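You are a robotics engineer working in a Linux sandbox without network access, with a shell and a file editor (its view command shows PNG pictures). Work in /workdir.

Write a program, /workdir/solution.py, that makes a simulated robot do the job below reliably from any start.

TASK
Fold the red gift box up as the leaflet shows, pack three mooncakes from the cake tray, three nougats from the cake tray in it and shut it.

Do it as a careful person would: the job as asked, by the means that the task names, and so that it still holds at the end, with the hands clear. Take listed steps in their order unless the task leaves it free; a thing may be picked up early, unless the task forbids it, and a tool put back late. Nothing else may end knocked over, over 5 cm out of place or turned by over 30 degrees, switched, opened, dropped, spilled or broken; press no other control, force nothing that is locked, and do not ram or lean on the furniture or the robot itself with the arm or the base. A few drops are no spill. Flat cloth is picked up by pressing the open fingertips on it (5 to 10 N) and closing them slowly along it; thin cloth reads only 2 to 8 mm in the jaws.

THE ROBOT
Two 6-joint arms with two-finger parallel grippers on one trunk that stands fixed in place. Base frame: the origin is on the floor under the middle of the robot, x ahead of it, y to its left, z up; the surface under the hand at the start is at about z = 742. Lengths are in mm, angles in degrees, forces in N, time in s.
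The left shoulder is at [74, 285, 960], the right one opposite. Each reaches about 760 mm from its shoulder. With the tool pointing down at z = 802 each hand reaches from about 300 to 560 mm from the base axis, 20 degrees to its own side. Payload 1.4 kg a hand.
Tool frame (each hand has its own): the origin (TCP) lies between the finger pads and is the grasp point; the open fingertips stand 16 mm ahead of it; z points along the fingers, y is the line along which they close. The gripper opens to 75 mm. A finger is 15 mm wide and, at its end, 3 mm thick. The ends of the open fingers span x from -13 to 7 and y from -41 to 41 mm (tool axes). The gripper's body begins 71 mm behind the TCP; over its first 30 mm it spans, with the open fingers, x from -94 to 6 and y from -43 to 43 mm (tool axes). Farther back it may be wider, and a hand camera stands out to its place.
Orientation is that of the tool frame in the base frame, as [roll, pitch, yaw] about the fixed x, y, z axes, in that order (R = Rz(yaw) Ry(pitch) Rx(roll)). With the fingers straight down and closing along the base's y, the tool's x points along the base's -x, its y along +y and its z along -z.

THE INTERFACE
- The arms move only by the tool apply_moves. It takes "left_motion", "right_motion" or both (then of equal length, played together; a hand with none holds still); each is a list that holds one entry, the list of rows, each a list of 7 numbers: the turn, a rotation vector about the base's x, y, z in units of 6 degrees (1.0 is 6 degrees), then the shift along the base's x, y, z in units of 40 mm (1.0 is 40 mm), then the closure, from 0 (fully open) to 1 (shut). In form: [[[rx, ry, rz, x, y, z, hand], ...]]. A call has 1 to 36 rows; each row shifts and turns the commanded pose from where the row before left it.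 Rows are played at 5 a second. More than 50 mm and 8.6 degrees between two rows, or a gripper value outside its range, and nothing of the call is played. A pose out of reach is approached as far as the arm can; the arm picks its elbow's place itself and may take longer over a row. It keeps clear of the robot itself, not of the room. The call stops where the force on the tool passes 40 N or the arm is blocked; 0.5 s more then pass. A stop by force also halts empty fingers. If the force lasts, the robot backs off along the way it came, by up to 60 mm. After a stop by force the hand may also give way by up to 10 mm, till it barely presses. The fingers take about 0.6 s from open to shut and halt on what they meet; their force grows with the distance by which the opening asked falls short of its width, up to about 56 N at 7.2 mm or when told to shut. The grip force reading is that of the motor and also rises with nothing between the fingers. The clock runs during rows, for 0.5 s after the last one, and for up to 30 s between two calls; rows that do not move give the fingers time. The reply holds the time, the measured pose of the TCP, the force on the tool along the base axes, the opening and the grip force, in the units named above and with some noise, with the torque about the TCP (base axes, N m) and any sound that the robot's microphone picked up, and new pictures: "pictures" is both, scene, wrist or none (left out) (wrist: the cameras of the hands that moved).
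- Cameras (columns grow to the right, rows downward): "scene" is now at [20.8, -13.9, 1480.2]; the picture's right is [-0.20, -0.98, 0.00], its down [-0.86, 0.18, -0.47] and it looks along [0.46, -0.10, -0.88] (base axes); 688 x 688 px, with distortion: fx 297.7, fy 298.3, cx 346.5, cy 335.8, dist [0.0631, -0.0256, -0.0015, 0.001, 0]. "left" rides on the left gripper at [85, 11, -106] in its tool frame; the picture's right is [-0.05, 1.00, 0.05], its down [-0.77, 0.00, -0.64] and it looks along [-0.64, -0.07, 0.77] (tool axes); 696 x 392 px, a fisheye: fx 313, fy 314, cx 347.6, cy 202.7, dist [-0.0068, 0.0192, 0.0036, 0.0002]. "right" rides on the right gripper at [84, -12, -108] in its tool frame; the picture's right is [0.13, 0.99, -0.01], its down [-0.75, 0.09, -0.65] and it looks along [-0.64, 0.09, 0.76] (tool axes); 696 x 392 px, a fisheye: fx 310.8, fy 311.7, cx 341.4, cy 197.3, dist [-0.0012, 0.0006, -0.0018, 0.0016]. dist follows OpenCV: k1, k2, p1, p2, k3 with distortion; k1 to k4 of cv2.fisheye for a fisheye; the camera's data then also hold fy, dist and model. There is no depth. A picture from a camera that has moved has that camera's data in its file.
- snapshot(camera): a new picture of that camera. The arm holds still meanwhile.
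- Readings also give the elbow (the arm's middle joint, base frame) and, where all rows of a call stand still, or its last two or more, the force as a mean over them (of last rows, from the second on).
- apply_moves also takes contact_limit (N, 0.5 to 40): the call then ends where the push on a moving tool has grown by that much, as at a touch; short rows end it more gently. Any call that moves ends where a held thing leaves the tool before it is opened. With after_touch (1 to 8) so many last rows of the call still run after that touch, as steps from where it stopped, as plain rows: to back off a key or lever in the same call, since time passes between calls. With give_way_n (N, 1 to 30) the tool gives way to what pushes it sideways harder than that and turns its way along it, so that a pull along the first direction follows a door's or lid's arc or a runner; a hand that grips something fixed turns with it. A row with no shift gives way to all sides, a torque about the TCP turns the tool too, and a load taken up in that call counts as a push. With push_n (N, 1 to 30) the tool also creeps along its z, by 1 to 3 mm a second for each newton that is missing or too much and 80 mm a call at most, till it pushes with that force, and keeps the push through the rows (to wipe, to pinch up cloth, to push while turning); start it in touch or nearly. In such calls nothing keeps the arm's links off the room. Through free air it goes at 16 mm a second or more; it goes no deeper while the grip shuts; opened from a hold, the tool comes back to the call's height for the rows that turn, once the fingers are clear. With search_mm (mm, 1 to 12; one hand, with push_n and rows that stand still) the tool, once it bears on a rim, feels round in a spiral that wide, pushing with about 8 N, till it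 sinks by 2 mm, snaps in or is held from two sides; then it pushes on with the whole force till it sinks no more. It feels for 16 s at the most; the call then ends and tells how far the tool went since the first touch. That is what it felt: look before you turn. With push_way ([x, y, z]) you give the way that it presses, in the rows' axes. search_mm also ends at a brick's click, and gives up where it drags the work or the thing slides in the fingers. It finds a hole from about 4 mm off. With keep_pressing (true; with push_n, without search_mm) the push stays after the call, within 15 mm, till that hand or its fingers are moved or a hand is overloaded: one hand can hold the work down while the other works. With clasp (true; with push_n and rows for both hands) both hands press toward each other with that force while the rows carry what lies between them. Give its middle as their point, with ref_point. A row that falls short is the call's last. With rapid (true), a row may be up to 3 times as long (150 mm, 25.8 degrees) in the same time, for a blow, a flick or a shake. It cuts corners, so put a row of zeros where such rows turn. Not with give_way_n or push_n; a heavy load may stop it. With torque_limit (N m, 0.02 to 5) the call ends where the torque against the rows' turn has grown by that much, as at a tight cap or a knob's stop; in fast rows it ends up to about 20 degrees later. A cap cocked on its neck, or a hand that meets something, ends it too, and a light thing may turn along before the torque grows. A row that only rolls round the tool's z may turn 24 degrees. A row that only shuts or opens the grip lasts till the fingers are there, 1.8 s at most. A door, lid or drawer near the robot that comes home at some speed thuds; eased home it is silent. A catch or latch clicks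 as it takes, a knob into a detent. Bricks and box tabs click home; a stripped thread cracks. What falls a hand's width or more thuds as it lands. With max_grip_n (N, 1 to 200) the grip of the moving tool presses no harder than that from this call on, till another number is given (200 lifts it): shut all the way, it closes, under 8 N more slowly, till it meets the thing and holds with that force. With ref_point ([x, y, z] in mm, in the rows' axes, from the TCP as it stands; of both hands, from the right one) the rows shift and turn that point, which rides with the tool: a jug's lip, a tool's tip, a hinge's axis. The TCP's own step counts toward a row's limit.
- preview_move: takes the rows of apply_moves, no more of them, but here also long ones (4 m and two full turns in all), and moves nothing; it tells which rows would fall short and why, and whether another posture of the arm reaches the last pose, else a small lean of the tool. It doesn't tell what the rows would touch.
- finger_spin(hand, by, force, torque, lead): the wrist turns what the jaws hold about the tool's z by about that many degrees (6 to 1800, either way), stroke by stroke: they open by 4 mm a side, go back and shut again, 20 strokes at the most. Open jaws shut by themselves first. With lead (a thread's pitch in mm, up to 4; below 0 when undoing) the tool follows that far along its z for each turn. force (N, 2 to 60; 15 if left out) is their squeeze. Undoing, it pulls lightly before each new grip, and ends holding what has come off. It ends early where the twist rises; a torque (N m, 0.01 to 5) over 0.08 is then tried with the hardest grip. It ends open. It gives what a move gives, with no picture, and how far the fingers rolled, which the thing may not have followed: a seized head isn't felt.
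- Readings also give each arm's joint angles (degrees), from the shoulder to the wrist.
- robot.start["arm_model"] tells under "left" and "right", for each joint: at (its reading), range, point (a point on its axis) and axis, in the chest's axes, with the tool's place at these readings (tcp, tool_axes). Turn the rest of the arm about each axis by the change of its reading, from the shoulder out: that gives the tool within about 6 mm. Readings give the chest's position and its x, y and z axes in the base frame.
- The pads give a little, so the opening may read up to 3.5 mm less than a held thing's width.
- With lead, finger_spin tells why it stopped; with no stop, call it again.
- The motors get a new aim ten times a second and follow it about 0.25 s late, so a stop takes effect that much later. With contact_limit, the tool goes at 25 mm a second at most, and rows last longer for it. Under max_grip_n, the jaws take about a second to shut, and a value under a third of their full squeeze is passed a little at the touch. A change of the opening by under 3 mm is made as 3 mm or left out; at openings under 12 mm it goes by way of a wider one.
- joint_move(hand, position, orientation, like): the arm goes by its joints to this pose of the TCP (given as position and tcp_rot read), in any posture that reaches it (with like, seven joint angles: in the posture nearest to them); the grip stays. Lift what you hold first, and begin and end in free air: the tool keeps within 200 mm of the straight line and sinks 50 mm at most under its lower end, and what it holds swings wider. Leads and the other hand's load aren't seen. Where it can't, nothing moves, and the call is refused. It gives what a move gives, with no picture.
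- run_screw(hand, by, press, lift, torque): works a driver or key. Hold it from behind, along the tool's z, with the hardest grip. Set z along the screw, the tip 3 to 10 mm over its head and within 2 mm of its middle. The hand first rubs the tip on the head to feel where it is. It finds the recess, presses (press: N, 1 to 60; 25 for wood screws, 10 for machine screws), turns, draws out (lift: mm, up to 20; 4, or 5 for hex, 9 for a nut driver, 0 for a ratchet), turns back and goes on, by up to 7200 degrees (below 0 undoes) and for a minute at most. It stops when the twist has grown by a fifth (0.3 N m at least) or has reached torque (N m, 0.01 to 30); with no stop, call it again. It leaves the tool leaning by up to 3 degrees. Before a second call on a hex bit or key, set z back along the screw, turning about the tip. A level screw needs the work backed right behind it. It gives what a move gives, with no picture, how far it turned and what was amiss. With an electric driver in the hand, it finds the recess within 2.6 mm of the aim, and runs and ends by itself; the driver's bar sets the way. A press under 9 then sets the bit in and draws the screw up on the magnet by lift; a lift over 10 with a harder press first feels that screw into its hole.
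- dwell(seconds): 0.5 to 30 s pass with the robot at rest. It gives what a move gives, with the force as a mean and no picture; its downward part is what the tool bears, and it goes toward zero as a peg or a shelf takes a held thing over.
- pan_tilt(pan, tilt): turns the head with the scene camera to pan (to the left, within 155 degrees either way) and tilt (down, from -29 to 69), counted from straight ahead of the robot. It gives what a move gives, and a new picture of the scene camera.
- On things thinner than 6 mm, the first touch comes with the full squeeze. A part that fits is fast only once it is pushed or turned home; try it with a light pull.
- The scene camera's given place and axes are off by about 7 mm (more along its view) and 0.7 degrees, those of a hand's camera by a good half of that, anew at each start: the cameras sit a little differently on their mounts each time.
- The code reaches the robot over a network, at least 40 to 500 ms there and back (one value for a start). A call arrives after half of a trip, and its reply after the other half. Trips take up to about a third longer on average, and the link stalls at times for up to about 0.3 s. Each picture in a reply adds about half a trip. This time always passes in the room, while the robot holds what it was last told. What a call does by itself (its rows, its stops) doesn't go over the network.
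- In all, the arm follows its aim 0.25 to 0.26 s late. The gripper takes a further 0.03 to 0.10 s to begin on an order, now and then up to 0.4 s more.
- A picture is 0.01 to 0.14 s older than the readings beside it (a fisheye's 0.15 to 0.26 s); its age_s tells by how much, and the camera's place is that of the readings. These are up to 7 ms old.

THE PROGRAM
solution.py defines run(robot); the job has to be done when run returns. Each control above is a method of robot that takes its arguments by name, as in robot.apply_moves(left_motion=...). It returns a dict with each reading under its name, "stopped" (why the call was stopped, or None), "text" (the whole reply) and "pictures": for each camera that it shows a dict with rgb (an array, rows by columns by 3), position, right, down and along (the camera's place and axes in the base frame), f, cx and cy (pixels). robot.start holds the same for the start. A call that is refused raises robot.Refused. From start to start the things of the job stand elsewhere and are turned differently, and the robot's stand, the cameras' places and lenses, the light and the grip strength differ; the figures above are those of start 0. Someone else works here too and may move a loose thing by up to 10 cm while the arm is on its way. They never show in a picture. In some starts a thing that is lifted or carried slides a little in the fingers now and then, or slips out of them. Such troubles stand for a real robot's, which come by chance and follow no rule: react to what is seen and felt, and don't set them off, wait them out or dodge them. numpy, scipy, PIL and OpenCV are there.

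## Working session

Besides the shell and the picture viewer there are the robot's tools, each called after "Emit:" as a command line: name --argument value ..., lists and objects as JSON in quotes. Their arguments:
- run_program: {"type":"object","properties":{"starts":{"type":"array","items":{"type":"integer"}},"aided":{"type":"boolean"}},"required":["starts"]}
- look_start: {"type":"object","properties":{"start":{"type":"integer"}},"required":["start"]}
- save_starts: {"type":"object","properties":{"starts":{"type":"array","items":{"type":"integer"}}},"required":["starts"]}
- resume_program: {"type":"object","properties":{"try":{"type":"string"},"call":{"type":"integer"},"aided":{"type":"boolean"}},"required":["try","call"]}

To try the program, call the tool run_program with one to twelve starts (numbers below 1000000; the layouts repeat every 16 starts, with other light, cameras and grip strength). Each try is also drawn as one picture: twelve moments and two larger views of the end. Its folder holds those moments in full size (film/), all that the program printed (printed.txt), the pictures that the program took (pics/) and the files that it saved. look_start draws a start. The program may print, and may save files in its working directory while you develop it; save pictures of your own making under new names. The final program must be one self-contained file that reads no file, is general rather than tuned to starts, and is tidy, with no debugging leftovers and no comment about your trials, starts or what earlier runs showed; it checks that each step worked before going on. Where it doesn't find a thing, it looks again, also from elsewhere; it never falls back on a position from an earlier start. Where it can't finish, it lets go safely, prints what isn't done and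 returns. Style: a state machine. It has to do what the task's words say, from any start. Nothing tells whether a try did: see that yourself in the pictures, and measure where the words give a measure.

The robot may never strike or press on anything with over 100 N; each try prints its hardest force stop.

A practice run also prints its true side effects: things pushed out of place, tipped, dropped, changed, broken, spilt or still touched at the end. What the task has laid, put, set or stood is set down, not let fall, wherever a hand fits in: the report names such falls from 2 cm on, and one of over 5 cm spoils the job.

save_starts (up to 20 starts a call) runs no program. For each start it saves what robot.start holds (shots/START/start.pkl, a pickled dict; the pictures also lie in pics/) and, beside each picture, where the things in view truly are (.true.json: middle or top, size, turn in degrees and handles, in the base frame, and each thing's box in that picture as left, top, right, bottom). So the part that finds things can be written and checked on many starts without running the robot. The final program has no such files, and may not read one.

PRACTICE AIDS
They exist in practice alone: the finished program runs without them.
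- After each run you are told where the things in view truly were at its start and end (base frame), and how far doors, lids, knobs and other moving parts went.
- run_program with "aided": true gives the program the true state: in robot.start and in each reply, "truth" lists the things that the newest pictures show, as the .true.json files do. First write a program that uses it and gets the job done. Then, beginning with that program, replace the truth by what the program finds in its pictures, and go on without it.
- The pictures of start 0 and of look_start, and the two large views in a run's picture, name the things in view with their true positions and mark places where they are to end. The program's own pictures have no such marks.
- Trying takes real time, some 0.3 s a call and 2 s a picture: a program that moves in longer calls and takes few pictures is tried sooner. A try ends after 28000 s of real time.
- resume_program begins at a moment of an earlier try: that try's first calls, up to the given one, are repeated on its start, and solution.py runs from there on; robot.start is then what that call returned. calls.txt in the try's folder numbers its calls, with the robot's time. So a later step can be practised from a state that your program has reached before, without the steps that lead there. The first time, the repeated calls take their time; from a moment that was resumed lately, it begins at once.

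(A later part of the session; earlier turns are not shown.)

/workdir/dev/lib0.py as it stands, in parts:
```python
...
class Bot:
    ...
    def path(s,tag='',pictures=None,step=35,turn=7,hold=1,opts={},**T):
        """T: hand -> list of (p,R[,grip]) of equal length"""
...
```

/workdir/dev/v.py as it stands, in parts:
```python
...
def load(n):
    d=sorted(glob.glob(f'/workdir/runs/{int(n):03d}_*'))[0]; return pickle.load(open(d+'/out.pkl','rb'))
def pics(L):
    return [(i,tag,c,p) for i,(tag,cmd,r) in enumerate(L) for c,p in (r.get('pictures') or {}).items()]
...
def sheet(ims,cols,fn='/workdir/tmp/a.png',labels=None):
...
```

View /workdir/tmp/a.png

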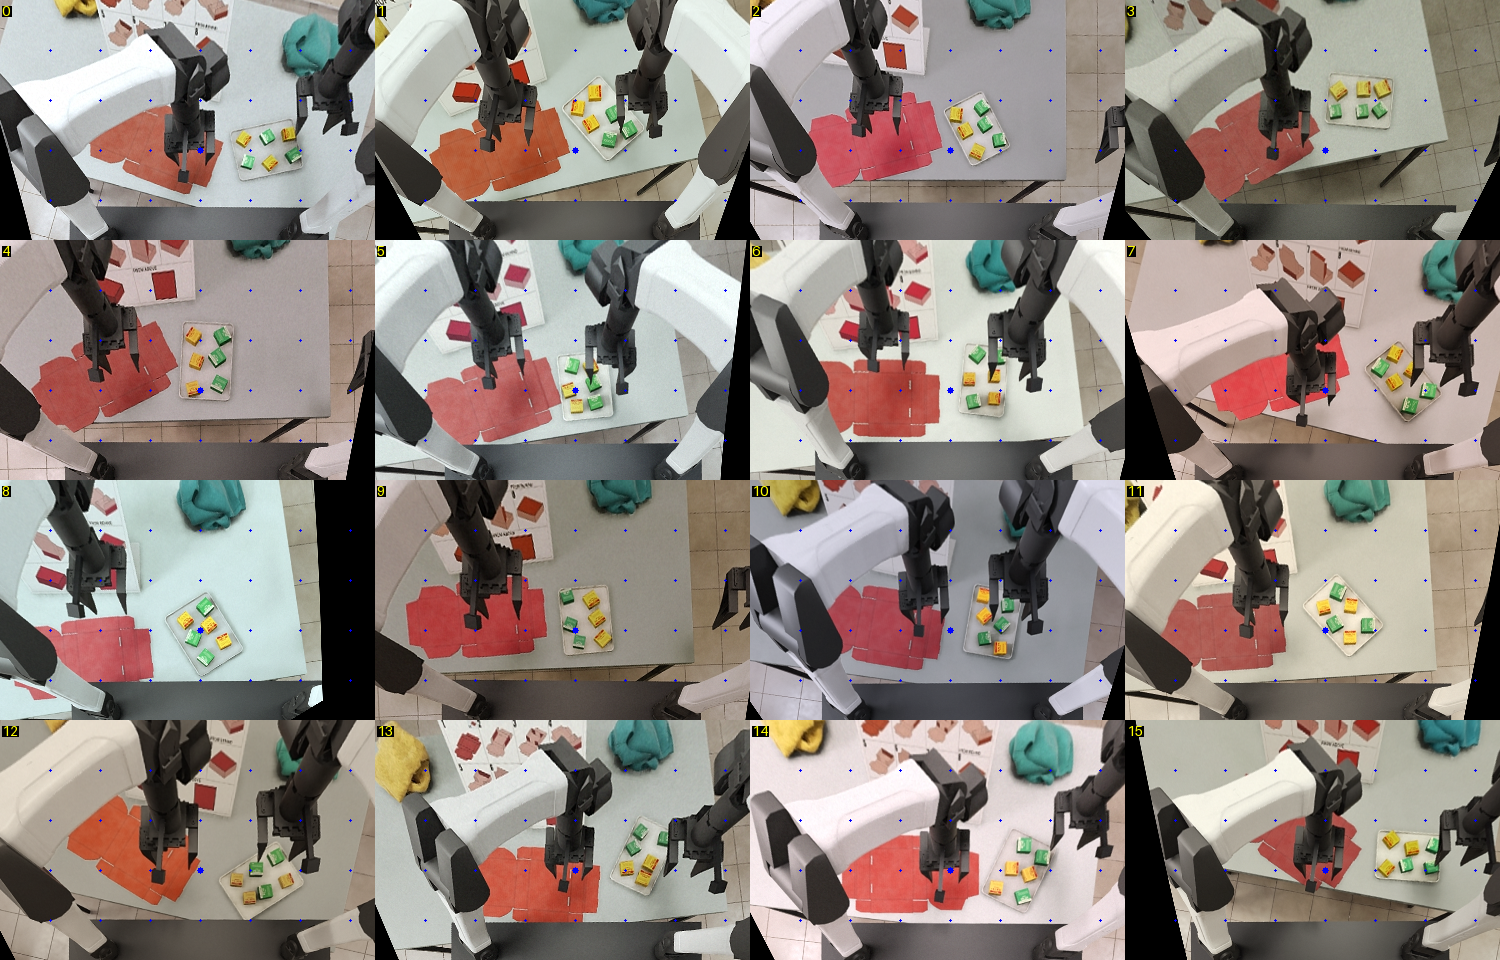

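```bash
cd /workdir && ls && cat dev/lib0.py && cat dev/mk.py && cat dev/v.py && cat dev/s.py
```

```text
dev
pics
runs
shots
solution.py
start0
tmp
import numpy as np, pickle, json, cv2
from scipy.spatial.transform import Rotation as Rot
def rot(axis,deg):
    a=np.array({'x':[1,0,0],'y':[0,1,0],'z':[0,0,1]}[axis] if isinstance(axis,str) else axis,float)
    return Rot.from_rotvec(a/np.linalg.norm(a)*np.radians(deg)).as_matrix()
DOWN=np.diag([-1,1,-1.])
def RR(yaw=0,pitch=0,roll=0):
    return rot('z',yaw)@rot('y',-pitch)@rot('x',roll)@DOWN
SIDE={'left':1,'right':-1}
LIM=np.array([[-148,173],[-88,118],[14,175],[-88,88],[2,178],[-118,118.]])
def ik(h,p,R):
    s=SIDE[h]; W=np.array(p)-44*R[:,0]-166.5*R[:,2]-[60,300*s,960]
    az=np.arctan2(W[1],W[0]); r=np.array([np.cos(az),np.sin(az),0]); n=np.array([-r[1],r[0],0])
    z=R[:,2]; lat=np.arcsin(np.clip(z@n,-1,1)); sm=np.arctan2(z@r,z[2])%(2*np.pi)
    a=np.hypot(W[0],W[1])-20-74*np.sin(sm); b=W[2]-74*np.cos(sm); d=np.hypot(a,b)
    c=(d*d-264**2-252.2**2)/(2*264*252.2)
    if c>1: return None
    e=np.arccos(c); j2=np.arctan2(a,b)-np.arctan2(252.2*np.sin(e),264+252.2*np.cos(e))
    j4=e+np.radians(13.77); j5=sm-j2-j4
    x0=r*np.cos(sm)-np.array([0,0,1])*np.sin(sm)
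    j7=np.arctan2(np.cross(x0,R[:,0])@z,x0@R[:,0])
    return np.degrees([-s*az,j2,j4,j5,np.pi/2+s*lat,-s*j7])
def margin(h,p,R):
    q=ik(h,p,R)
    return -99 if q is None else min((q-LIM[:,0]).min(),(LIM[:,1]-q).min())
class Bot:
    def __init__(s, robot):
        s.r=robot; s.last=robot.start; s.log=[('start',None,robot.start)]; s.f=open('log.txt','w')
        s.grip={h:float(np.clip(1-s.last[h+'_gripper_width']/75,0,1)) for h in SIDE}
        s.cmd={h:s.pose(h) for h in SIDE}; s.T={}; s.upd()
    def upd(s):
        for t in s.last.get('truth',[]) or []:
            s.T[t['name'].replace('red gift box ','')]=dict(t,t=s.last['time_s'])
    def say(s,*a): print(*a,file=s.f,flush=True)
    def pose(s,h):
        return np.array(s.last[h+'_position']), Rot.from_euler('xyz',s.last[h+'_tcp_rot'],degrees=True).as_matrix()
    def rec(s,tag,r,hands=SIDE):
        s.last={**s.last,'truth':[],**r}; s.upd(); s.log.append((tag,dict(s.cmd),r))
        f=lambda v,n=1:' '.join('%.*f'%(n,x) for x in v)
        o='#%d %s'%(len(s.log)-1,tag)+(' STOP '+str(r['stopped'])[:150] if r.get('stopped') else '')
        for h in hands:
            p,R=s.pose(h)
            o+=' |%s %s e %s r %s F %s w %s/%.0f'%(h[0],f(p),f(p-s.cmd[h][0]),f(Rot.from_matrix(R@s.cmd[h][1].T).as_rotvec(degrees=True)),f(r.get(h+'_mean force',r.get(h+'_contact_force')),0),r.get(h+'_gripper_width'),r.get(h+'_grasp_force'))
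        for l in r['text'].split('\n'):
            if not l.startswith(('time_s','left_','right_','chest','head pan','left joints allow','right joints allow','stop','taken')): o+=' !'+l
        if r.get('truth'):
            ab=lambda n:{'lid':'lid'}.get(n,''.join(w[0] for w in n.split()))
            o+=' T '+' '.join('%s=%.0f'%(ab(t['name'][13:]),t['now']) for t in r['truth'] if t.get('now'))
            bx=[(t['centre'],t['yaw'],t['tilt']) for t in r['truth'] if t['name']=='red gift box']
            if bx and bx!=getattr(s,'bx',0): s.bx=bx; o+=' box %s'%(bx[0],)
        s.say(o)
        return r
    def path(s,tag='',pictures=None,step=35,turn=7,hold=1,opts={},**T):
        """T: hand -> list of (p,R[,grip]) of equal length"""
        rows={h:[] for h in T}; m=len(next(iter(T.values())))
        for i in range(m):
            n=1; D={}
            for h in T:
                p,R=T[h][i][:2]; g=T[h][i][2] if len(T[h][i])>2 else s.grip[h]
                if margin(h,p,R)<0: s.say('   UNREACH',h,np.round(p),ik(h,p,R))
                p0,R0=s.cmd[h]; d=np.array(p)-p0; w=Rot.from_matrix(R@R0.T).as_rotvec(degrees=True)
                n=max(n,int(np.ceil(np.linalg.norm(d)/step)),int(np.ceil(np.linalg.norm(w)/turn))); D[h]=(d,w,g)
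                s.cmd[h]=(np.array(p,float),R); s.grip[h]=g
            for h,(d,w,g) in D.items(): rows[h]+=[[float(x) for x in list(w/n/6)+list(d/n/40)+[g]]]*n
        for h in T: rows[h]+=[[0]*6+[s.grip[h]]]*hold
        N=len(rows[h])
        for k in range(0,N,36):
            kw={h+'_motion':[rows[h][k:k+36]] for h in T}
            if pictures and k+36>=N: kw['pictures']=pictures
            r=s.rec(tag,s.r.apply_moves(**kw,**opts),T)
            if r['stopped'] or 'out of reach' in r['text']:
                for h in T: s.cmd[h]=s.pose(h)
                break
        return r
    def go(s,tag='',**k):
        for h in SIDE:
            if h in k: k[h]=[k[h]]
        return s.path(tag,**k)
    def snap(s,c,tag='snap'):
        return s.rec(tag,s.r.snapshot(camera=c),[])
    def save(s): pickle.dump(s.log,open('out.pkl','wb'))
    def frame(s):
        t=s.T['red gift box']; c=np.array(t['centre']); c[2]=t['foot_top_z'][0]; R=rot('z',t['yaw'])
        return (lambda x,y,z: c+R@np.array([x,y,z],float)),R
def tip(p,R,y=0,g=None):
    o=(np.array(p)-R@np.array([0,y,16.]),R)
    return o if g is None else o+(g,)
def run(robot):
    b=Bot(robot)
    try: main(b)
    finally: b.save()
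# mk.py exp [run call] : builds solution.py from lib0 + experiment (+ commanded poses for a resume)
import sys; sys.path.insert(0,'/workdir/dev')
from v import *
s=open('dev/lib0.py').read()+open(f'dev/{sys.argv[1]}.py').read()
if len(sys.argv)>2:
    L=load(sys.argv[2]); k=int(sys.argv[3]); cmd=L[k][1]
    T={}
    for _,_,r in L[:k+1]:
        for t in r.get('truth',[]): T[t['name'].replace('red gift box ','')]=t
    s=s.replace("    try: main(b)","    b.cmd={h:(np.array(p),np.array(R)) for h,(p,R) in %r.items()}; b.T={**%r,**b.T}\n    try: main(b)"%({h:(p.tolist(),R.tolist()) for h,(p,R) in cmd.items()},T))
open('solution.py','w').write(s)
import pickle,glob,sys,numpy as np,cv2
from PIL import Image,ImageDraw
def load(n):
    d=sorted(glob.glob(f'/workdir/runs/{int(n):03d}_*'))[0]; return pickle.load(open(d+'/out.pkl','rb'))
def pics(L):
    return [(i,tag,c,p) for i,(tag,cmd,r) in enumerate(L) for c,p in (r.get('pictures') or {}).items()]
def project(c,X):
    X=np.asarray(X,float); d=X-c['position']; x=d@c['right']; y=d@c['down']; z=d@c['along']; k=c['dist']
    if c['model']=='fisheye':
        r=np.hypot(x,y)+1e-9; t=np.arctan2(r,z); t2=t*t; s=t*(1+t2*(k[0]+t2*(k[1]+t2*(k[2]+t2*k[3]))))/r; u,v=x*s,y*s
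    else:
        x=x/z;y=y/z;r2=x*x+y*y;s=1+r2*(k[0]+r2*(k[1]+r2*k[4])); u=x*s+2*k[2]*x*y+k[3]*(r2+2*x*x); v=y*s+k[2]*(r2+2*y*y)+2*k[3]*x*y
    return np.stack([c['cx']+c['f']*u,c['cy']+c['fy']*v],-1)
def warp(c,o,ex,ey,w,h):
    X=np.array(o)+np.arange(w)[None,:,None]*np.array(ex)+np.arange(h)[:,None,None]*np.array(ey)
    m=project(c,X).astype(np.float32); return cv2.remap(c['rgb'],m[...,0],m[...,1],cv2.INTER_CUBIC)
def sheet(ims,cols,fn='/workdir/tmp/a.png',labels=None):
    ims=[Image.fromarray(np.ascontiguousarray(i)) if isinstance(i,np.ndarray) else i for i in ims]
    w=max(i.width for i in ims);h=max(i.height for i in ims);W=Image.new('RGB',(w*cols,h*(-(-len(ims)//cols))))
    for k,i in enumerate(ims):
        W.paste(i,((k%cols)*w,(k//cols)*h))
        if labels:
            d=ImageDraw.Draw(W); xy=((k%cols)*w+2,(k//cols)*h+2); d.rectangle(d.textbbox(xy,labels[k],font_size=14),fill='black'); d.text(xy,labels[k],fill='yellow',font_size=14)
    W.save(fn)
# usage: s.py run idx[:cam] ... [-s scale]
import sys; sys.path.insert(0,'/workdir/dev')
from v import *
a=sys.argv[1:]; sc=1; 
if '-s' in a: k=a.index('-s'); sc=float(a[k+1]); a=a[:k]
L=load(a[0]); P=pics(L); ims=[];lab=[]
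for s in a[1:]:
    i,_,c=s.partition(':'); lo,_,hi=i.partition('-'); lo=int(lo); hi=int(hi or lo)
    for j,tag,cam,p in P:
        if lo<=j<=hi and (not c or cam[0] in c):
            im=p['rgb']
            if cam=='scene':
                T=[t for _,_,r in L[:j+1] for t in r.get('truth',[]) if t['name']=='red gift box']
                u=project(p,T[-1]['centre'] if T else [400,150,740]).astype(int); w=int(p['f']*.46);h=int(w*392/696*1.0)
                im=cv2.resize(cv2.getRectSubPix(im,(2*w,2*h),(float(u[0]),float(u[1]))),(696,392),interpolation=cv2.INTER_CUBIC)
            else: im=im[::-1,::-1]
            ims.append(cv2.resize(im,None,fx=sc,fy=sc,interpolation=cv2.INTER_AREA if sc<1 else cv2.INTER_CUBIC)); lab.append(f'{j} {cam[0]} {tag}')
sheet(ims,min(len(ims),max(1,int(2.1/sc))),labels=lab)
```

```bash
cd /workdir && cat dev/e2.py && cat dev/fit0.py && ls dev runs* 2>/dev/null | head -60
```

```text
def main(b):
    P0,RB=b.frame()
    off=np.array([2,8,0.])
    PL=lambda *a:P0(*a)-off
    PR=lambda *a:P0(*a)-[8,-2,-1]
    def A(x,z,roll,w,g=None): return tip(PL(x,-20,z),RR(69.6,0,roll),-w/2,1-w/75 if g is None else g)
    Rr=RR(50,20); Rl=RR(69.6,0,-20)
    def F(a,r=42,t=-20): return tip(PL(-101.5-r*np.cos(np.radians(a)),20,r*np.sin(np.radians(a))-3),RR(69.6,0,t))
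    for x,z in [(-112,42),(-105,48),(-98,51),(-92,50)]:
        b.go('in',left=tip(PL(x,20,z),Rl),step=4,hold=0,pictures='wrist')
    if b.T['left side']['now']<50: return
    for m,w in ((100,0),(100,20),(120,0),(140,0),(160,0),(0,0)):
        P0,RB=b.frame()
        b.path('rel',left=[F(a,40) for a in (80,60,40)]+[F(20,50)],hold=1,pictures='wrist')
        if m==120: b.rec('dwell',b.r.dwell(seconds=20),[])
        if b.T['left side']['now']<30 or not m: break
        b.path('arc%d'%m,left=[F(a,44) for a in range(30,m+1,10)],hold=3,pictures='wrist')
        if w: b.rec('dwell',b.r.dwell(seconds=w),['left'])
        b.path('',left=[F(a,42) for a in range(m,79,-10)],hold=0)
    b.rec('dwell',b.r.dwell(seconds=30),[]);b.rec('dwell',b.r.dwell(seconds=30),[]); b.snap('scene'); b.snap('right')
import sys; sys.path.insert(0,'dev')
from v import *
from lib0 import *
from scipy.optimize import least_squares
from scipy import ndimage as ndi
import collections
acc=collections.defaultdict(list)
for i in range(16):
    T={}
    for c in ['scene','left','right']:
        for t in json.load(open(f'shots/{i}/pics/000_{c}.true.json'))['things']: T[t['name']]=t
    b=T['red gift box']; R=rot('z',b['yaw'])
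    for k,t in T.items():
        if 'pivot' in t:
            n=k[13:].replace('left ','').replace('right ','')
            f=lambda p:(lambda q:[abs(q[0]),q[1]])(R.T@(np.array(p)-b['centre']))
            acc[n].append(f(t['pivot'])+f(t['centre'])+f(t.get('handles',[b['centre']])[0]))
for k,v in acc.items(): print(k,len(v),np.round(np.mean(v,0),1))
H=np.array([(0,-196),(38,-196),(40,-198),(70,-198),(72,-196),(98,-196),(98,-146),(101.5,-141),(104,-141),(141,-141),(153,-129),(153,-83),(155,-83),(155,84),(153,84),(153,129),(141,141),(104,141),(97,144),(112,152),(126,170),(134,190),(138,205),(138,280),(97,300),(97,303),(92,303),(82,347),(0,347)],float)
L=load(3); P=[p for p in pics(L) if p[1].startswith('blank')]
def red(a):
    a=a.astype(np.float32); return (a[...,0]-a[...,1])/(a[...,0]+a[...,1]+20)
B=np.array([425,126,745.]); RB=rot('z',-20.4)
def cam(c,v):
    Q=Rot.from_rotvec(v[3:]/200).as_matrix(); return dict(c,position=c['position']+v[:3],**{k:Q@c[k] for k in('right','down','along')})
def samples(H):
    o=[]
    for i in range(len(H)-1):
        n=int(np.linalg.norm(H[i+1]-H[i])/3)
        for s in(1,-1):
            for t in (np.arange(1,n)/max(n,1)): o.append((i,t,s))
    return np.array(o)
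S=samples(H)
def pts(H,dt=0):
    i=S[:,0].astype(int); t=S[:,1:2]+dt; q=H[i]*(1-t)+H[i+1]*t; q=np.c_[q[:,0]*S[:,2],q[:,1],0*t]; return q@RB.T+B
V=[];ims=[]
for _,_,h,c in P:
    v=np.zeros(6); r=red(c['rgb']); g=c['rgb'][...,1].astype(np.float32)
    for rng in (40,30,20,12,8,5,4):
        cc=cam(c,v); X=pts(H); u=project(cc,X); t=project(cc,pts(H,.01))-u; t/=np.linalg.norm(t,axis=1)[:,None]; n=np.c_[-t[:,1],t[:,0]]*S[:,2:3]
        k=np.arange(-rng-3,rng+3.1,.5); q=u[:,None]+k[None,:,None]*n[:,None]
        a=ndi.map_coordinates(r,[q[...,1],q[...,0]],order=1,cval=np.nan); gg=ndi.map_coordinates(g,[q[...,1],q[...,0]],order=1,cval=0)
        ok=(a[:,:-12]>.2)&(a[:,12:]<.1)&(gg[:,12:]>110); sc=np.where(ok,gg[:,8:-4]-gg[:,4:-8],0)/(1+(k[6:-6]/rng)**2); j=sc.argmax(1); m=sc.max(1)>8; e=u+k[6:-6][j][:,None]*n
        f=lambda v:np.r_[((project(cam(c,v),X[m])-e[m])*n[m]).sum(1),v*.02]
        s=least_squares(f,v,loss='cauchy',f_scale=rng/4); v=s.x
    V.append(v); print(h,m.sum(),np.round(v[:3],1),np.round(np.degrees(v[3:]/200),1),np.round(np.median(abs(s.fun)),2))
    ims.append(warp(cam(c,v),B+RB@[170,360,0],-RB[:,1]/2.5,-RB[:,0]/2.5,1430,850))
pickle.dump(V,open('tmp/V.pkl','wb'))
A=np.array(ims[:12]).astype(np.float32); A[A[...,0]<100]=np.nan
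im=np.nan_to_num(np.nanmedian(A,0)).astype(np.uint8)
for s in(1,-1): 
    for x,y in H: cv2.circle(im,(int((360-y)*2.5),int((170-x*s)*2.5)),2,(0,0,255),-1)
sheet([im],1)
dev:
e1.py
e2.py
fit0.py
lib0.py
mk.py
s.py
v.py

runs:
002_start0
003_start0
004_start0
005_start0
006_start0
007_start0
008_start0
009_start0
010_start0
011_start0
012_start0
013_start0
014_start0
015_start0
016_start0
017_start0
```

View /workdir/start0/pics/000_scene.png

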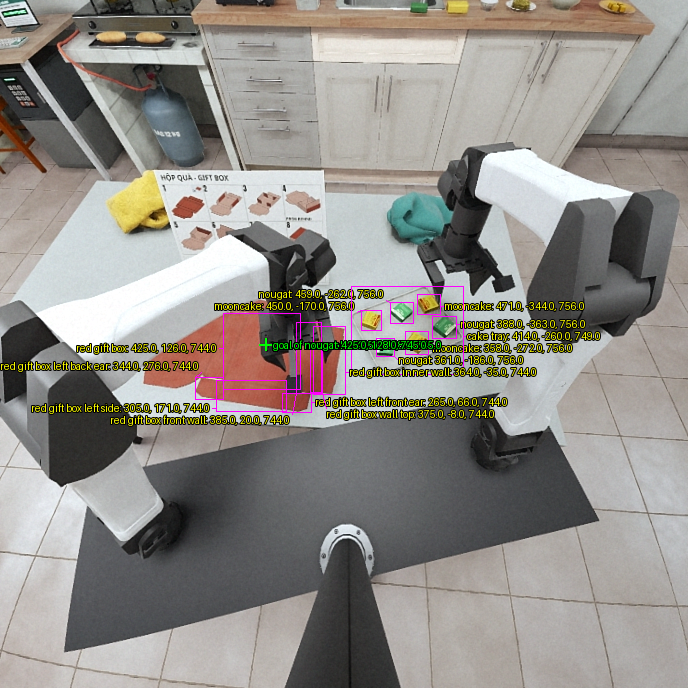

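```bash
cd /workdir && python -c "
import sys; sys.path.insert(0,'dev')
from v import *
for r in (2,3):
    L=load(r); print(r,[(i,t,c) for i,t,c,p in pics(L)])
"; ls tmp runs/017_start0 runs/017_start0/film; cat shots/0/pics/000_scene.true.json | head -c 3500
```

```text
runs/017_start0:
calls.txt
film
film.png
log.txt
out.pkl
pics
printed.txt
solution.py

runs/017_start0/film:
00_35s.png
01_40s.png
02_46s.png
03_52s.png
04_73s.png
05_96s.png
06_109s.png
07_117s.png
08_149s.png
09_180s.png
10_180s.png
11_181s.png

tmp:
V.pkl
a.png
m0.png
m1.png
{"time_s": 0.0, "things": [{"name": "red gift box", "centre": [425.0, 126.0, 744.0], "size": [203.0, 173.0, 3.0], "yaw": -20.0, "tilt": 0, "foot_top_z": [742.0, 745.0], "box": [223, 313, 300, 389]}, {"name": "mooncake", "centre": [471.0, -344.0, 756.0], "size": [44.0, 44.0, 19.0], "yaw": 10.0, "tilt": 0, "foot_top_z": [747.0, 766.0], "box": [417, 294, 440, 314]}, {"name": "red gift box inside", "top": [425.0, 128.0, 745.0], "size": [176.0, 136.0], "yaw": -20.0}, {"name": "mooncake", "centre": [358.0, -272.0, 756.0], "size": [44.0, 44.0, 19.0], "yaw": 133.0, "tilt": 0, "foot_top_z": [747.0, 766.0], "box": [405, 331, 428, 354]}, {"name": "mooncake", "centre": [450.0, -170.0, 756.0], "size": [44.0, 44.0, 19.0], "yaw": 145.0, "tilt": 0, "foot_top_z": [747.0, 766.0], "box": [361, 310, 381, 330]}, {"name": "nougat", "centre": [388.0, -363.0, 756.0], "size": [44.0, 44.0, 19.0], "yaw": 123.0, "tilt": 0, "foot_top_z": [747.0, 766.0], "box": [432, 316, 456, 338]}, {"name": "nougat", "centre": [361.0, -186.0, 756.0], "size": [44.0, 44.0, 19.0], "yaw": -17.0, "tilt": 0, "foot_top_z": [747.0, 766.0], "box": [376, 338, 394, 356]}, {"name": "nougat", "centre": [459.0, -262.0, 756.0], "size": [44.0, 44.0, 19.0], "yaw": 31.0, "tilt": 0, "foot_top_z":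 [747.0, 766.0], "box": [390, 302, 413, 323]}, {"name": "red gift box left front ear", "centre": [265.0, 66.0, 744.0], "handles": [[267.0, 41.0, 744.0]], "moves": "turns", "axis": [-0.94, 0.35, 0.0], "pivot": [275.0, 93.0, 744.0], "now": -0.0, "shut_open": [90.0, 0.0], "box": [282, 393, 311, 412]}, {"name": "cake tray", "centre": [414.0, -260.0, 749.0], "size": [203.0, 254.0, 13.0], "yaw": -167.0, "tilt": 0, "foot_top_z": [742.0, 755.0], "box": [351, 286, 463, 374]}, {"name": "red gift box wall top", "centre": [375.0, -8.0, 744.0], "moves": "turns", "axis": [-0.94, 0.35, 0.0], "pivot": [376.0, -5.0, 744.0], "now": -0.0, "shut_open": [90.0, 0.0], "box": [310, 344, 322, 392]}, {"name": "red gift box inner wall", "centre": [364.0, -35.0, 744.0], "handles": [[358.0, -52.0, 744.0]], "moves": "turns", "axis": [-0.94, 0.35, 0.0], "pivot": [373.0, -11.0, 744.0], "now": -0.0, "shut_open": [90.0, 0.0], "box": [313, 326, 345, 394]}, {"name": "red gift box front wall", "centre": [385.0, 20.0, 744.0], "moves": "turns", "axis": [-0.94, 0.35, 0.0], "pivot": [394.0, 45.0, 744.0], "now": -0.0, "shut_open": [90.0, 0.0], "box": [296, 322, 321, 393]}, {"name": "red gift box left side", "centre": [305.0, 171.0, 744.0], "moves": "turns", "axis": [0.35, 0.94, 0.0], "pivot": [330.0, 162.0, 744.0], "now": 0.0, "shut_open": [90.0, 0.0], "box": [216, 380, 286, 411]}, {"name": "red gift box right front ear", "centre": [505.0, -24.0, 744.0], "handles": [[493.0, -44.0, 744.0]], "moves": "turns", "axis": [-0.94, 0.35, 0.0], "pivot": [516.0, 3.0, 744.0], "now": 0.0, "shut_open": [90.0, 0.0]}, {"name": "red gift box left back ear", "centre": [344.0, 276.0, 744.0], "handles": [[362.0, 294.0, 744.0]], "moves": "turns", "axis": [0.94, -0.35, 0.0], "pivot": [333.0, 249.0, 744.0], "now": 0.0, "shut_open": [90.0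, 0.0], "box": [195, 377, 223, 399]}]}Traceback (most recent call last):
  File "<string>", line 5, in <module>
    L=load(r); print(r,[(i,t,c) for i,t,c,p in pics(L)])
                                               ~~~~^^^
  File "/workdir/dev/v.py", line 6, in pics
    return [(i,tag,c,p) for i,(tag,cmd,r) in enumerate(L) for c,p in (r.get('pictures') or {}).items()]
                              ^^^^^^^^^^^
ValueError: too many values to unpack (expected 3)
```

```bash
cd /workdir && ls runs/002_start0/pics runs/003_start0/pics; python -c "
import sys; sys.path.insert(0,'dev')
from v import *
L=load(3); print([(i,t,c) for i,t,c,p in pics(L)])
"
```

```text
runs/002_start0/pics:
000_left.json
000_left.png
000_right.json
000_right.png
000_scene.json
000_scene.png
001_left.json
001_left.png
001_right.json
001_right.png
001_scene.json
001_scene.png
002_left.json
002_left.png
002_scene.json
002_scene.png
003_left.json
003_left.png
004_left.json
004_left.png
005_left.json
005_left.png
007_left.json
007_left.png

runs/003_start0/pics:
000_left.json
000_left.png
000_right.json
000_right.png
000_scene.json
000_scene.png
005_left.json
005_left.png
007_left.json
007_left.png
010_left.json
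010_left.png
012_left.json
012_left.png
013_right.json
013_right.png
015_left.json
015_left.png
016_right.json
016_right.png
017_left.json
017_left.png
020_left.json
020_left.png
022_left.json
022_left.png
023_left.json
023_left.png
025_left.json
025_left.png
026_left.json
026_left.png
027_left.json
027_left.png
029_left.json
029_left.png
030_left.json
030_left.png
031_left.json
031_left.png
033_left.json
033_left.png
035_left.json
035_left.png
036_left.json
036_left.png
038_left.json
038_left.png
041_right.json
041_right.png
042_right.json
042_right.png
043_right.json
043_right.png
045_right.json
045_right.png
[(0, 'start', 'scene'), (0, 'start', 'right'), (0, 'start', 'left'), (4, 'hand0', 'left'), (6, 'hand45', 'left'), (8, 'hand90', 'left'), (10, 'hand135', 'left'), (11, '', 'right'), (12, 'hand90c', 'left'), (13, '', 'right'), (14, 'hand90h', 'left'), (16, 'hand-60', 'left'), (18, 'blank', 'left'), (19, 'blank', 'left'), (20, 'blank', 'left'), (21, 'blank', 'left'), (22, 'blank', 'left'), (23, 'blank', 'left'), (24, 'blank', 'left'), (25, 'blank', 'left'), (26, 'blank', 'left'), (27, 'blank', 'left'), (28, 'blank', 'left'), (29, 'blank', 'left'), (31, 'blank', 'right'), (32, 'blank', 'right'), (33, 'blank', 'right'), (34, 'blank', 'right')]
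```

```bash
cd /workdir && python -c "
import sys; sys.path.insert(0,'dev')
from v import *
ims=[np.array(Image.open(f'runs/002_start0/pics/00{i}_left.png').convert('RGB'))[::-1,::-1] for i in (4,5)]
ims=[cv2.resize(i,None,fx=1.5,fy=1.5,interpolation=cv2.INTER_CUBIC) for i in ims]
sheet(ims,1,'tmp/b.png')
"; python dev/s.py 3 4 6 8 10 12 14 -s 0.7
```

```text
(no output)
```

View /workdir/tmp/b.png

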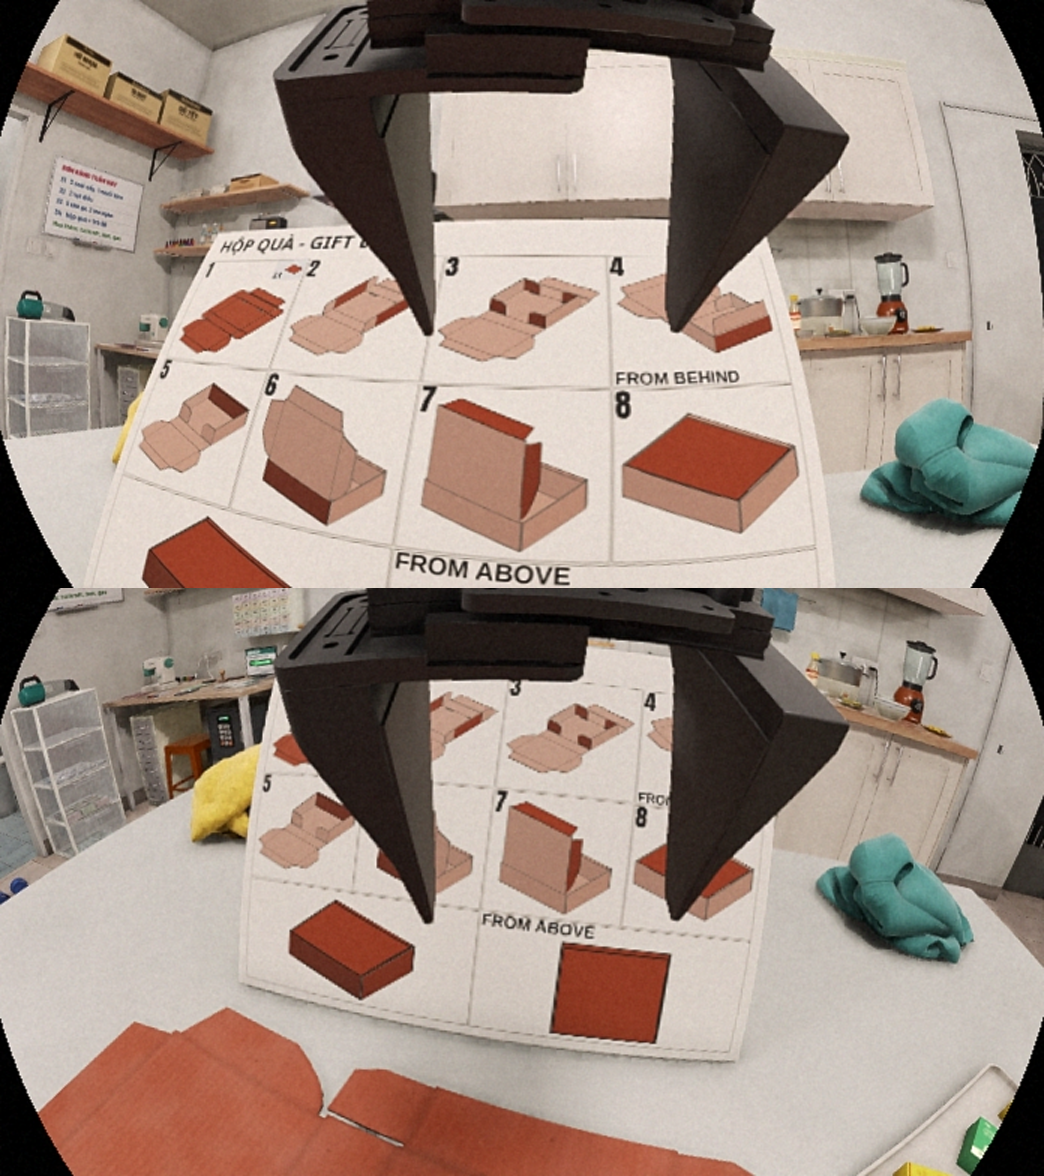

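View /workdir/tmp/a.png

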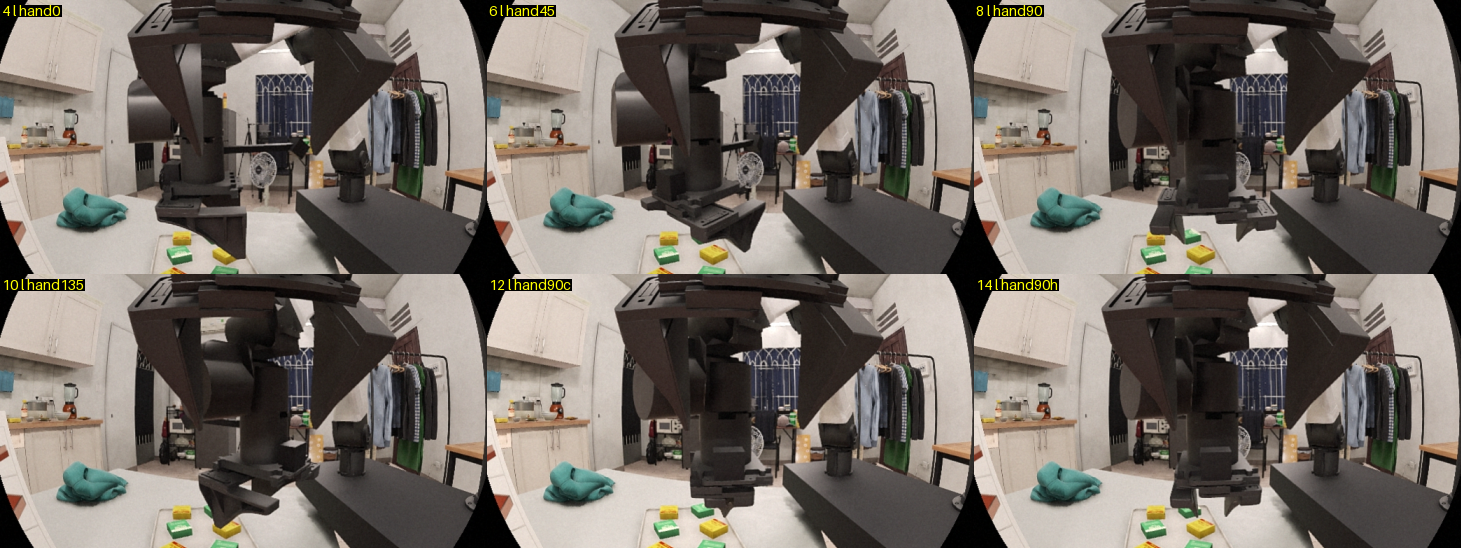

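```bash
cd /workdir && cut -c1-110 runs/017_start0/calls.txt | head -40; cut -c1-200 runs/017_start0/log.txt; grep -o "b.cmd={.\{0,300\}" runs/017_start0/solution.py | head -2
```

```text
1 2.8 s apply_moves
2 4.3 s apply_moves
3 5.5 s apply_moves
4 8.0 s apply_moves
5 9.7 s apply_moves
6 11.3 s apply_moves
7 13.8 s apply_moves
8 15.4 s apply_moves
9 17.7 s apply_moves
10 19.5 s apply_moves
11 21.1 s apply_moves
12 23.7 s apply_moves
13 25.0 s apply_moves
14 26.9 s apply_moves
15 28.6 s apply_moves
16 30.2 s apply_moves
17 31.8 s apply_moves
18 33.1 s apply_moves
19 34.5 s apply_moves
20 35.9 s apply_moves
21 37.4 s apply_moves
22 38.8 s apply_moves
23 40.0 s apply_moves
24 41.2 s apply_moves
25 43.0 s apply_moves
26 45.9 s apply_moves
27 47.3 s apply_moves
28 49.0 s apply_moves
29 51.9 s apply_moves
30 72.7 s dwell
31 74.0 s apply_moves
32 75.7 s apply_moves
33 96.5 s dwell
34 99.7 s apply_moves
35 101.5 s apply_moves
36 103.1 s apply_moves
37 106.9 s apply_moves
38 109.1 s apply_moves
39 110.7 s apply_moves
40 114.5 s apply_moves
#1 in |l 303.8 188.6 788.5 e -23.7 10.9 -10.5 r 3.5 5.0 -0.7 F -9 5 0 w 0.0/43 T ls=43 fw=0 rfe=0 bw=-0 lid=0 box ([435.0, 126.0, 744.0], -22.0, 0)
#2 in |l 311.9 186.2 795.7 e -22.1 11.0 -9.3 r 3.3 4.4 -0.8 F -4 3 -2 w 0.0/43 T ls=54 fw=0 rfe=0 box ([436.0, 126.0, 744.0], -22.0, 0)
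#3 in |l 318.2 183.5 799.8 e -22.3 10.8 -8.2 r 3.5 4.7 -0.9 F -6 5 2 w 0.0/43 T ls=63 fw=0 rfe=0
#4 in |l 327.2 178.5 800.8 e -18.9 8.0 -6.2 r 2.7 4.0 -0.9 F -7 4 5 w 0.0/43 T ls=75 fw=0 rfe=0
#5 rel |l 297.2 192.1 769.3 e -1.5 -2.0 -1.8 r 0.0 0.1 -0.1 F -0 0 2 w 0.0/43 T ls=36 fw=0 rfe=0
#6 arc100 |l 334.0 176.8 793.4 e -15.3 3.2 -4.0 r 1.2 3.1 -0.9 F -6 3 3 w 0.0/43 T ls=82 fw=0 rfe=0
#7  |l 325.9 181.2 790.0 e -9.6 2.0 -5.4 r 1.0 2.2 -0.5 F 1 -0 -2 w 0.0/43 T ls=71 fw=0 rfe=0
#8 rel |l 297.8 194.6 770.0 e -0.9 0.5 -1.1 r 0.0 0.1 0.1 F 1 -2 0 w 0.0/43 T ls=41 fw=0 rfe=0
#9 arc100 |l 334.3 177.4 793.0 e -15.0 3.8 -4.4 r 1.1 2.9 -0.8 F -6 3 2 w 0.0/42 T ls=82 fw=0 rfe=0
#10 dwell |l 334.5 177.4 793.0 e -14.8 3.8 -4.4 r 1.1 2.8 -0.8 F -5 2 1 w 0.0/43 T ls=82 fw=0 rfe=0 box ([437.0, 126.0, 744.0], -22.0, 0)
#11  |l 326.4 181.0 791.4 e -9.1 1.8 -4.0 r 1.0 2.0 -0.4 F 1 -0 -2 w 0.0/43 T ls=72 fw=0 rfe=0
#12 rel |l 297.8 193.0 770.2 e -1.9 -1.1 -0.9 r 0.2 0.2 0.1 F 3 0 -3 w 0.0/43 T ls=47 fw=0 rfe=0
#13 dwell T ls=47 fw=0 rfe=0
#14 arc120 |l 345.2 172.5 787.1 e -18.5 4.3 -5.0 r 1.2 3.5 -1.1 F -6 3 3 w 0.0/43 T ls=100 fw=0 rfe=0
#15  |l 329.5 180.8 792.2 e -7.0 1.6 -3.2 r 0.6 1.5 -0.3 F 2 -0 -1 w 0.0/43 T ls=75 fw=0 rfe=0 box ([437.0, 126.0, 744.0], -23.0, 0)
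#16 rel |l 299.4 196.6 771.6 e -1.6 0.3 0.5 r 0.1 0.3 0.1 F 2 -2 -2 w 0.0/43 T ls=52 fw=0 rfe=0
#17 arc140 |l 362.0 167.2 778.0 e -13.3 2.4 -4.3 r 0.8 2.8 -0.9 F -6 3 5 w 0.0/43 T ls=135 rfe=0 lbe=-1 lfe=-1
#18  |l 333.6 181.9 793.6 e -3.9 1.1 -1.8 r 0.4 0.7 0.0 F 2 -1 -2 w 0.0/44 T ls=79 rfe=0 lbe=-1 lfe=-1
#19 rel |l 297.1 195.3 771.6 e -3.9 -1.0 0.5 r 0.2 0.2 0.2 F 3 -2 -2 w 0.0/43 T ls=71 rfe=0 lbe=-1 lfe=-1
#20 arc160 STOP stopped in row 16 (left hand): the force on the tool passed its limit at 44 N (the readings are from after the stop); the commanded pose is now the me |l 369.8 162.2 775.2 e -12.5 0.4 
#21  |l 335.9 181.0 792.6 e -1.6 0.2 -2.8 r 0.4 0.9 0.3 F 1 -1 0 w 0.0/0 T ls=78 fw=0 lbe=-8 rfe=0 lfe=-8 rbe=0 box ([450.0, 120.0, 744.0], -22.0, 0)
#22 rel |l 309.4 190.8 767.5 e -3.3 2.7 -3.6 r 0.9 0.8 0.5 F 1 -1 -0 w 0.0/0 T ls=78 fw=0 lbe=-8 rfe=0 lfe=-8 rbe=0
#23 dwell T ls=78 lbe=-8 rfe=0 lfe=-8 rbe=0
#24 dwell T ls=78 lbe=-8 rfe=0 lfe=-8
#25 snap T ls=78 lbe=-8 rfe=0 lfe=-8
#26 snap T ls=78 lbe=-8 rfe=0 lfe=-8
b.cmd={h:(np.array(p),np.array(R)) for h,(p,R) in {'left': ([314.8275644876548, 178.05972791349632, 791.0350819325745], [[-0.3485720473218153, -0.8807569691210656, 0.32056932038258457], [-0.9372819894918912, 0.3275505806805463, -0.11921866158432905], [0.0, -0.3420201433256686, -0.9396926207859082]]), 'righ
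```

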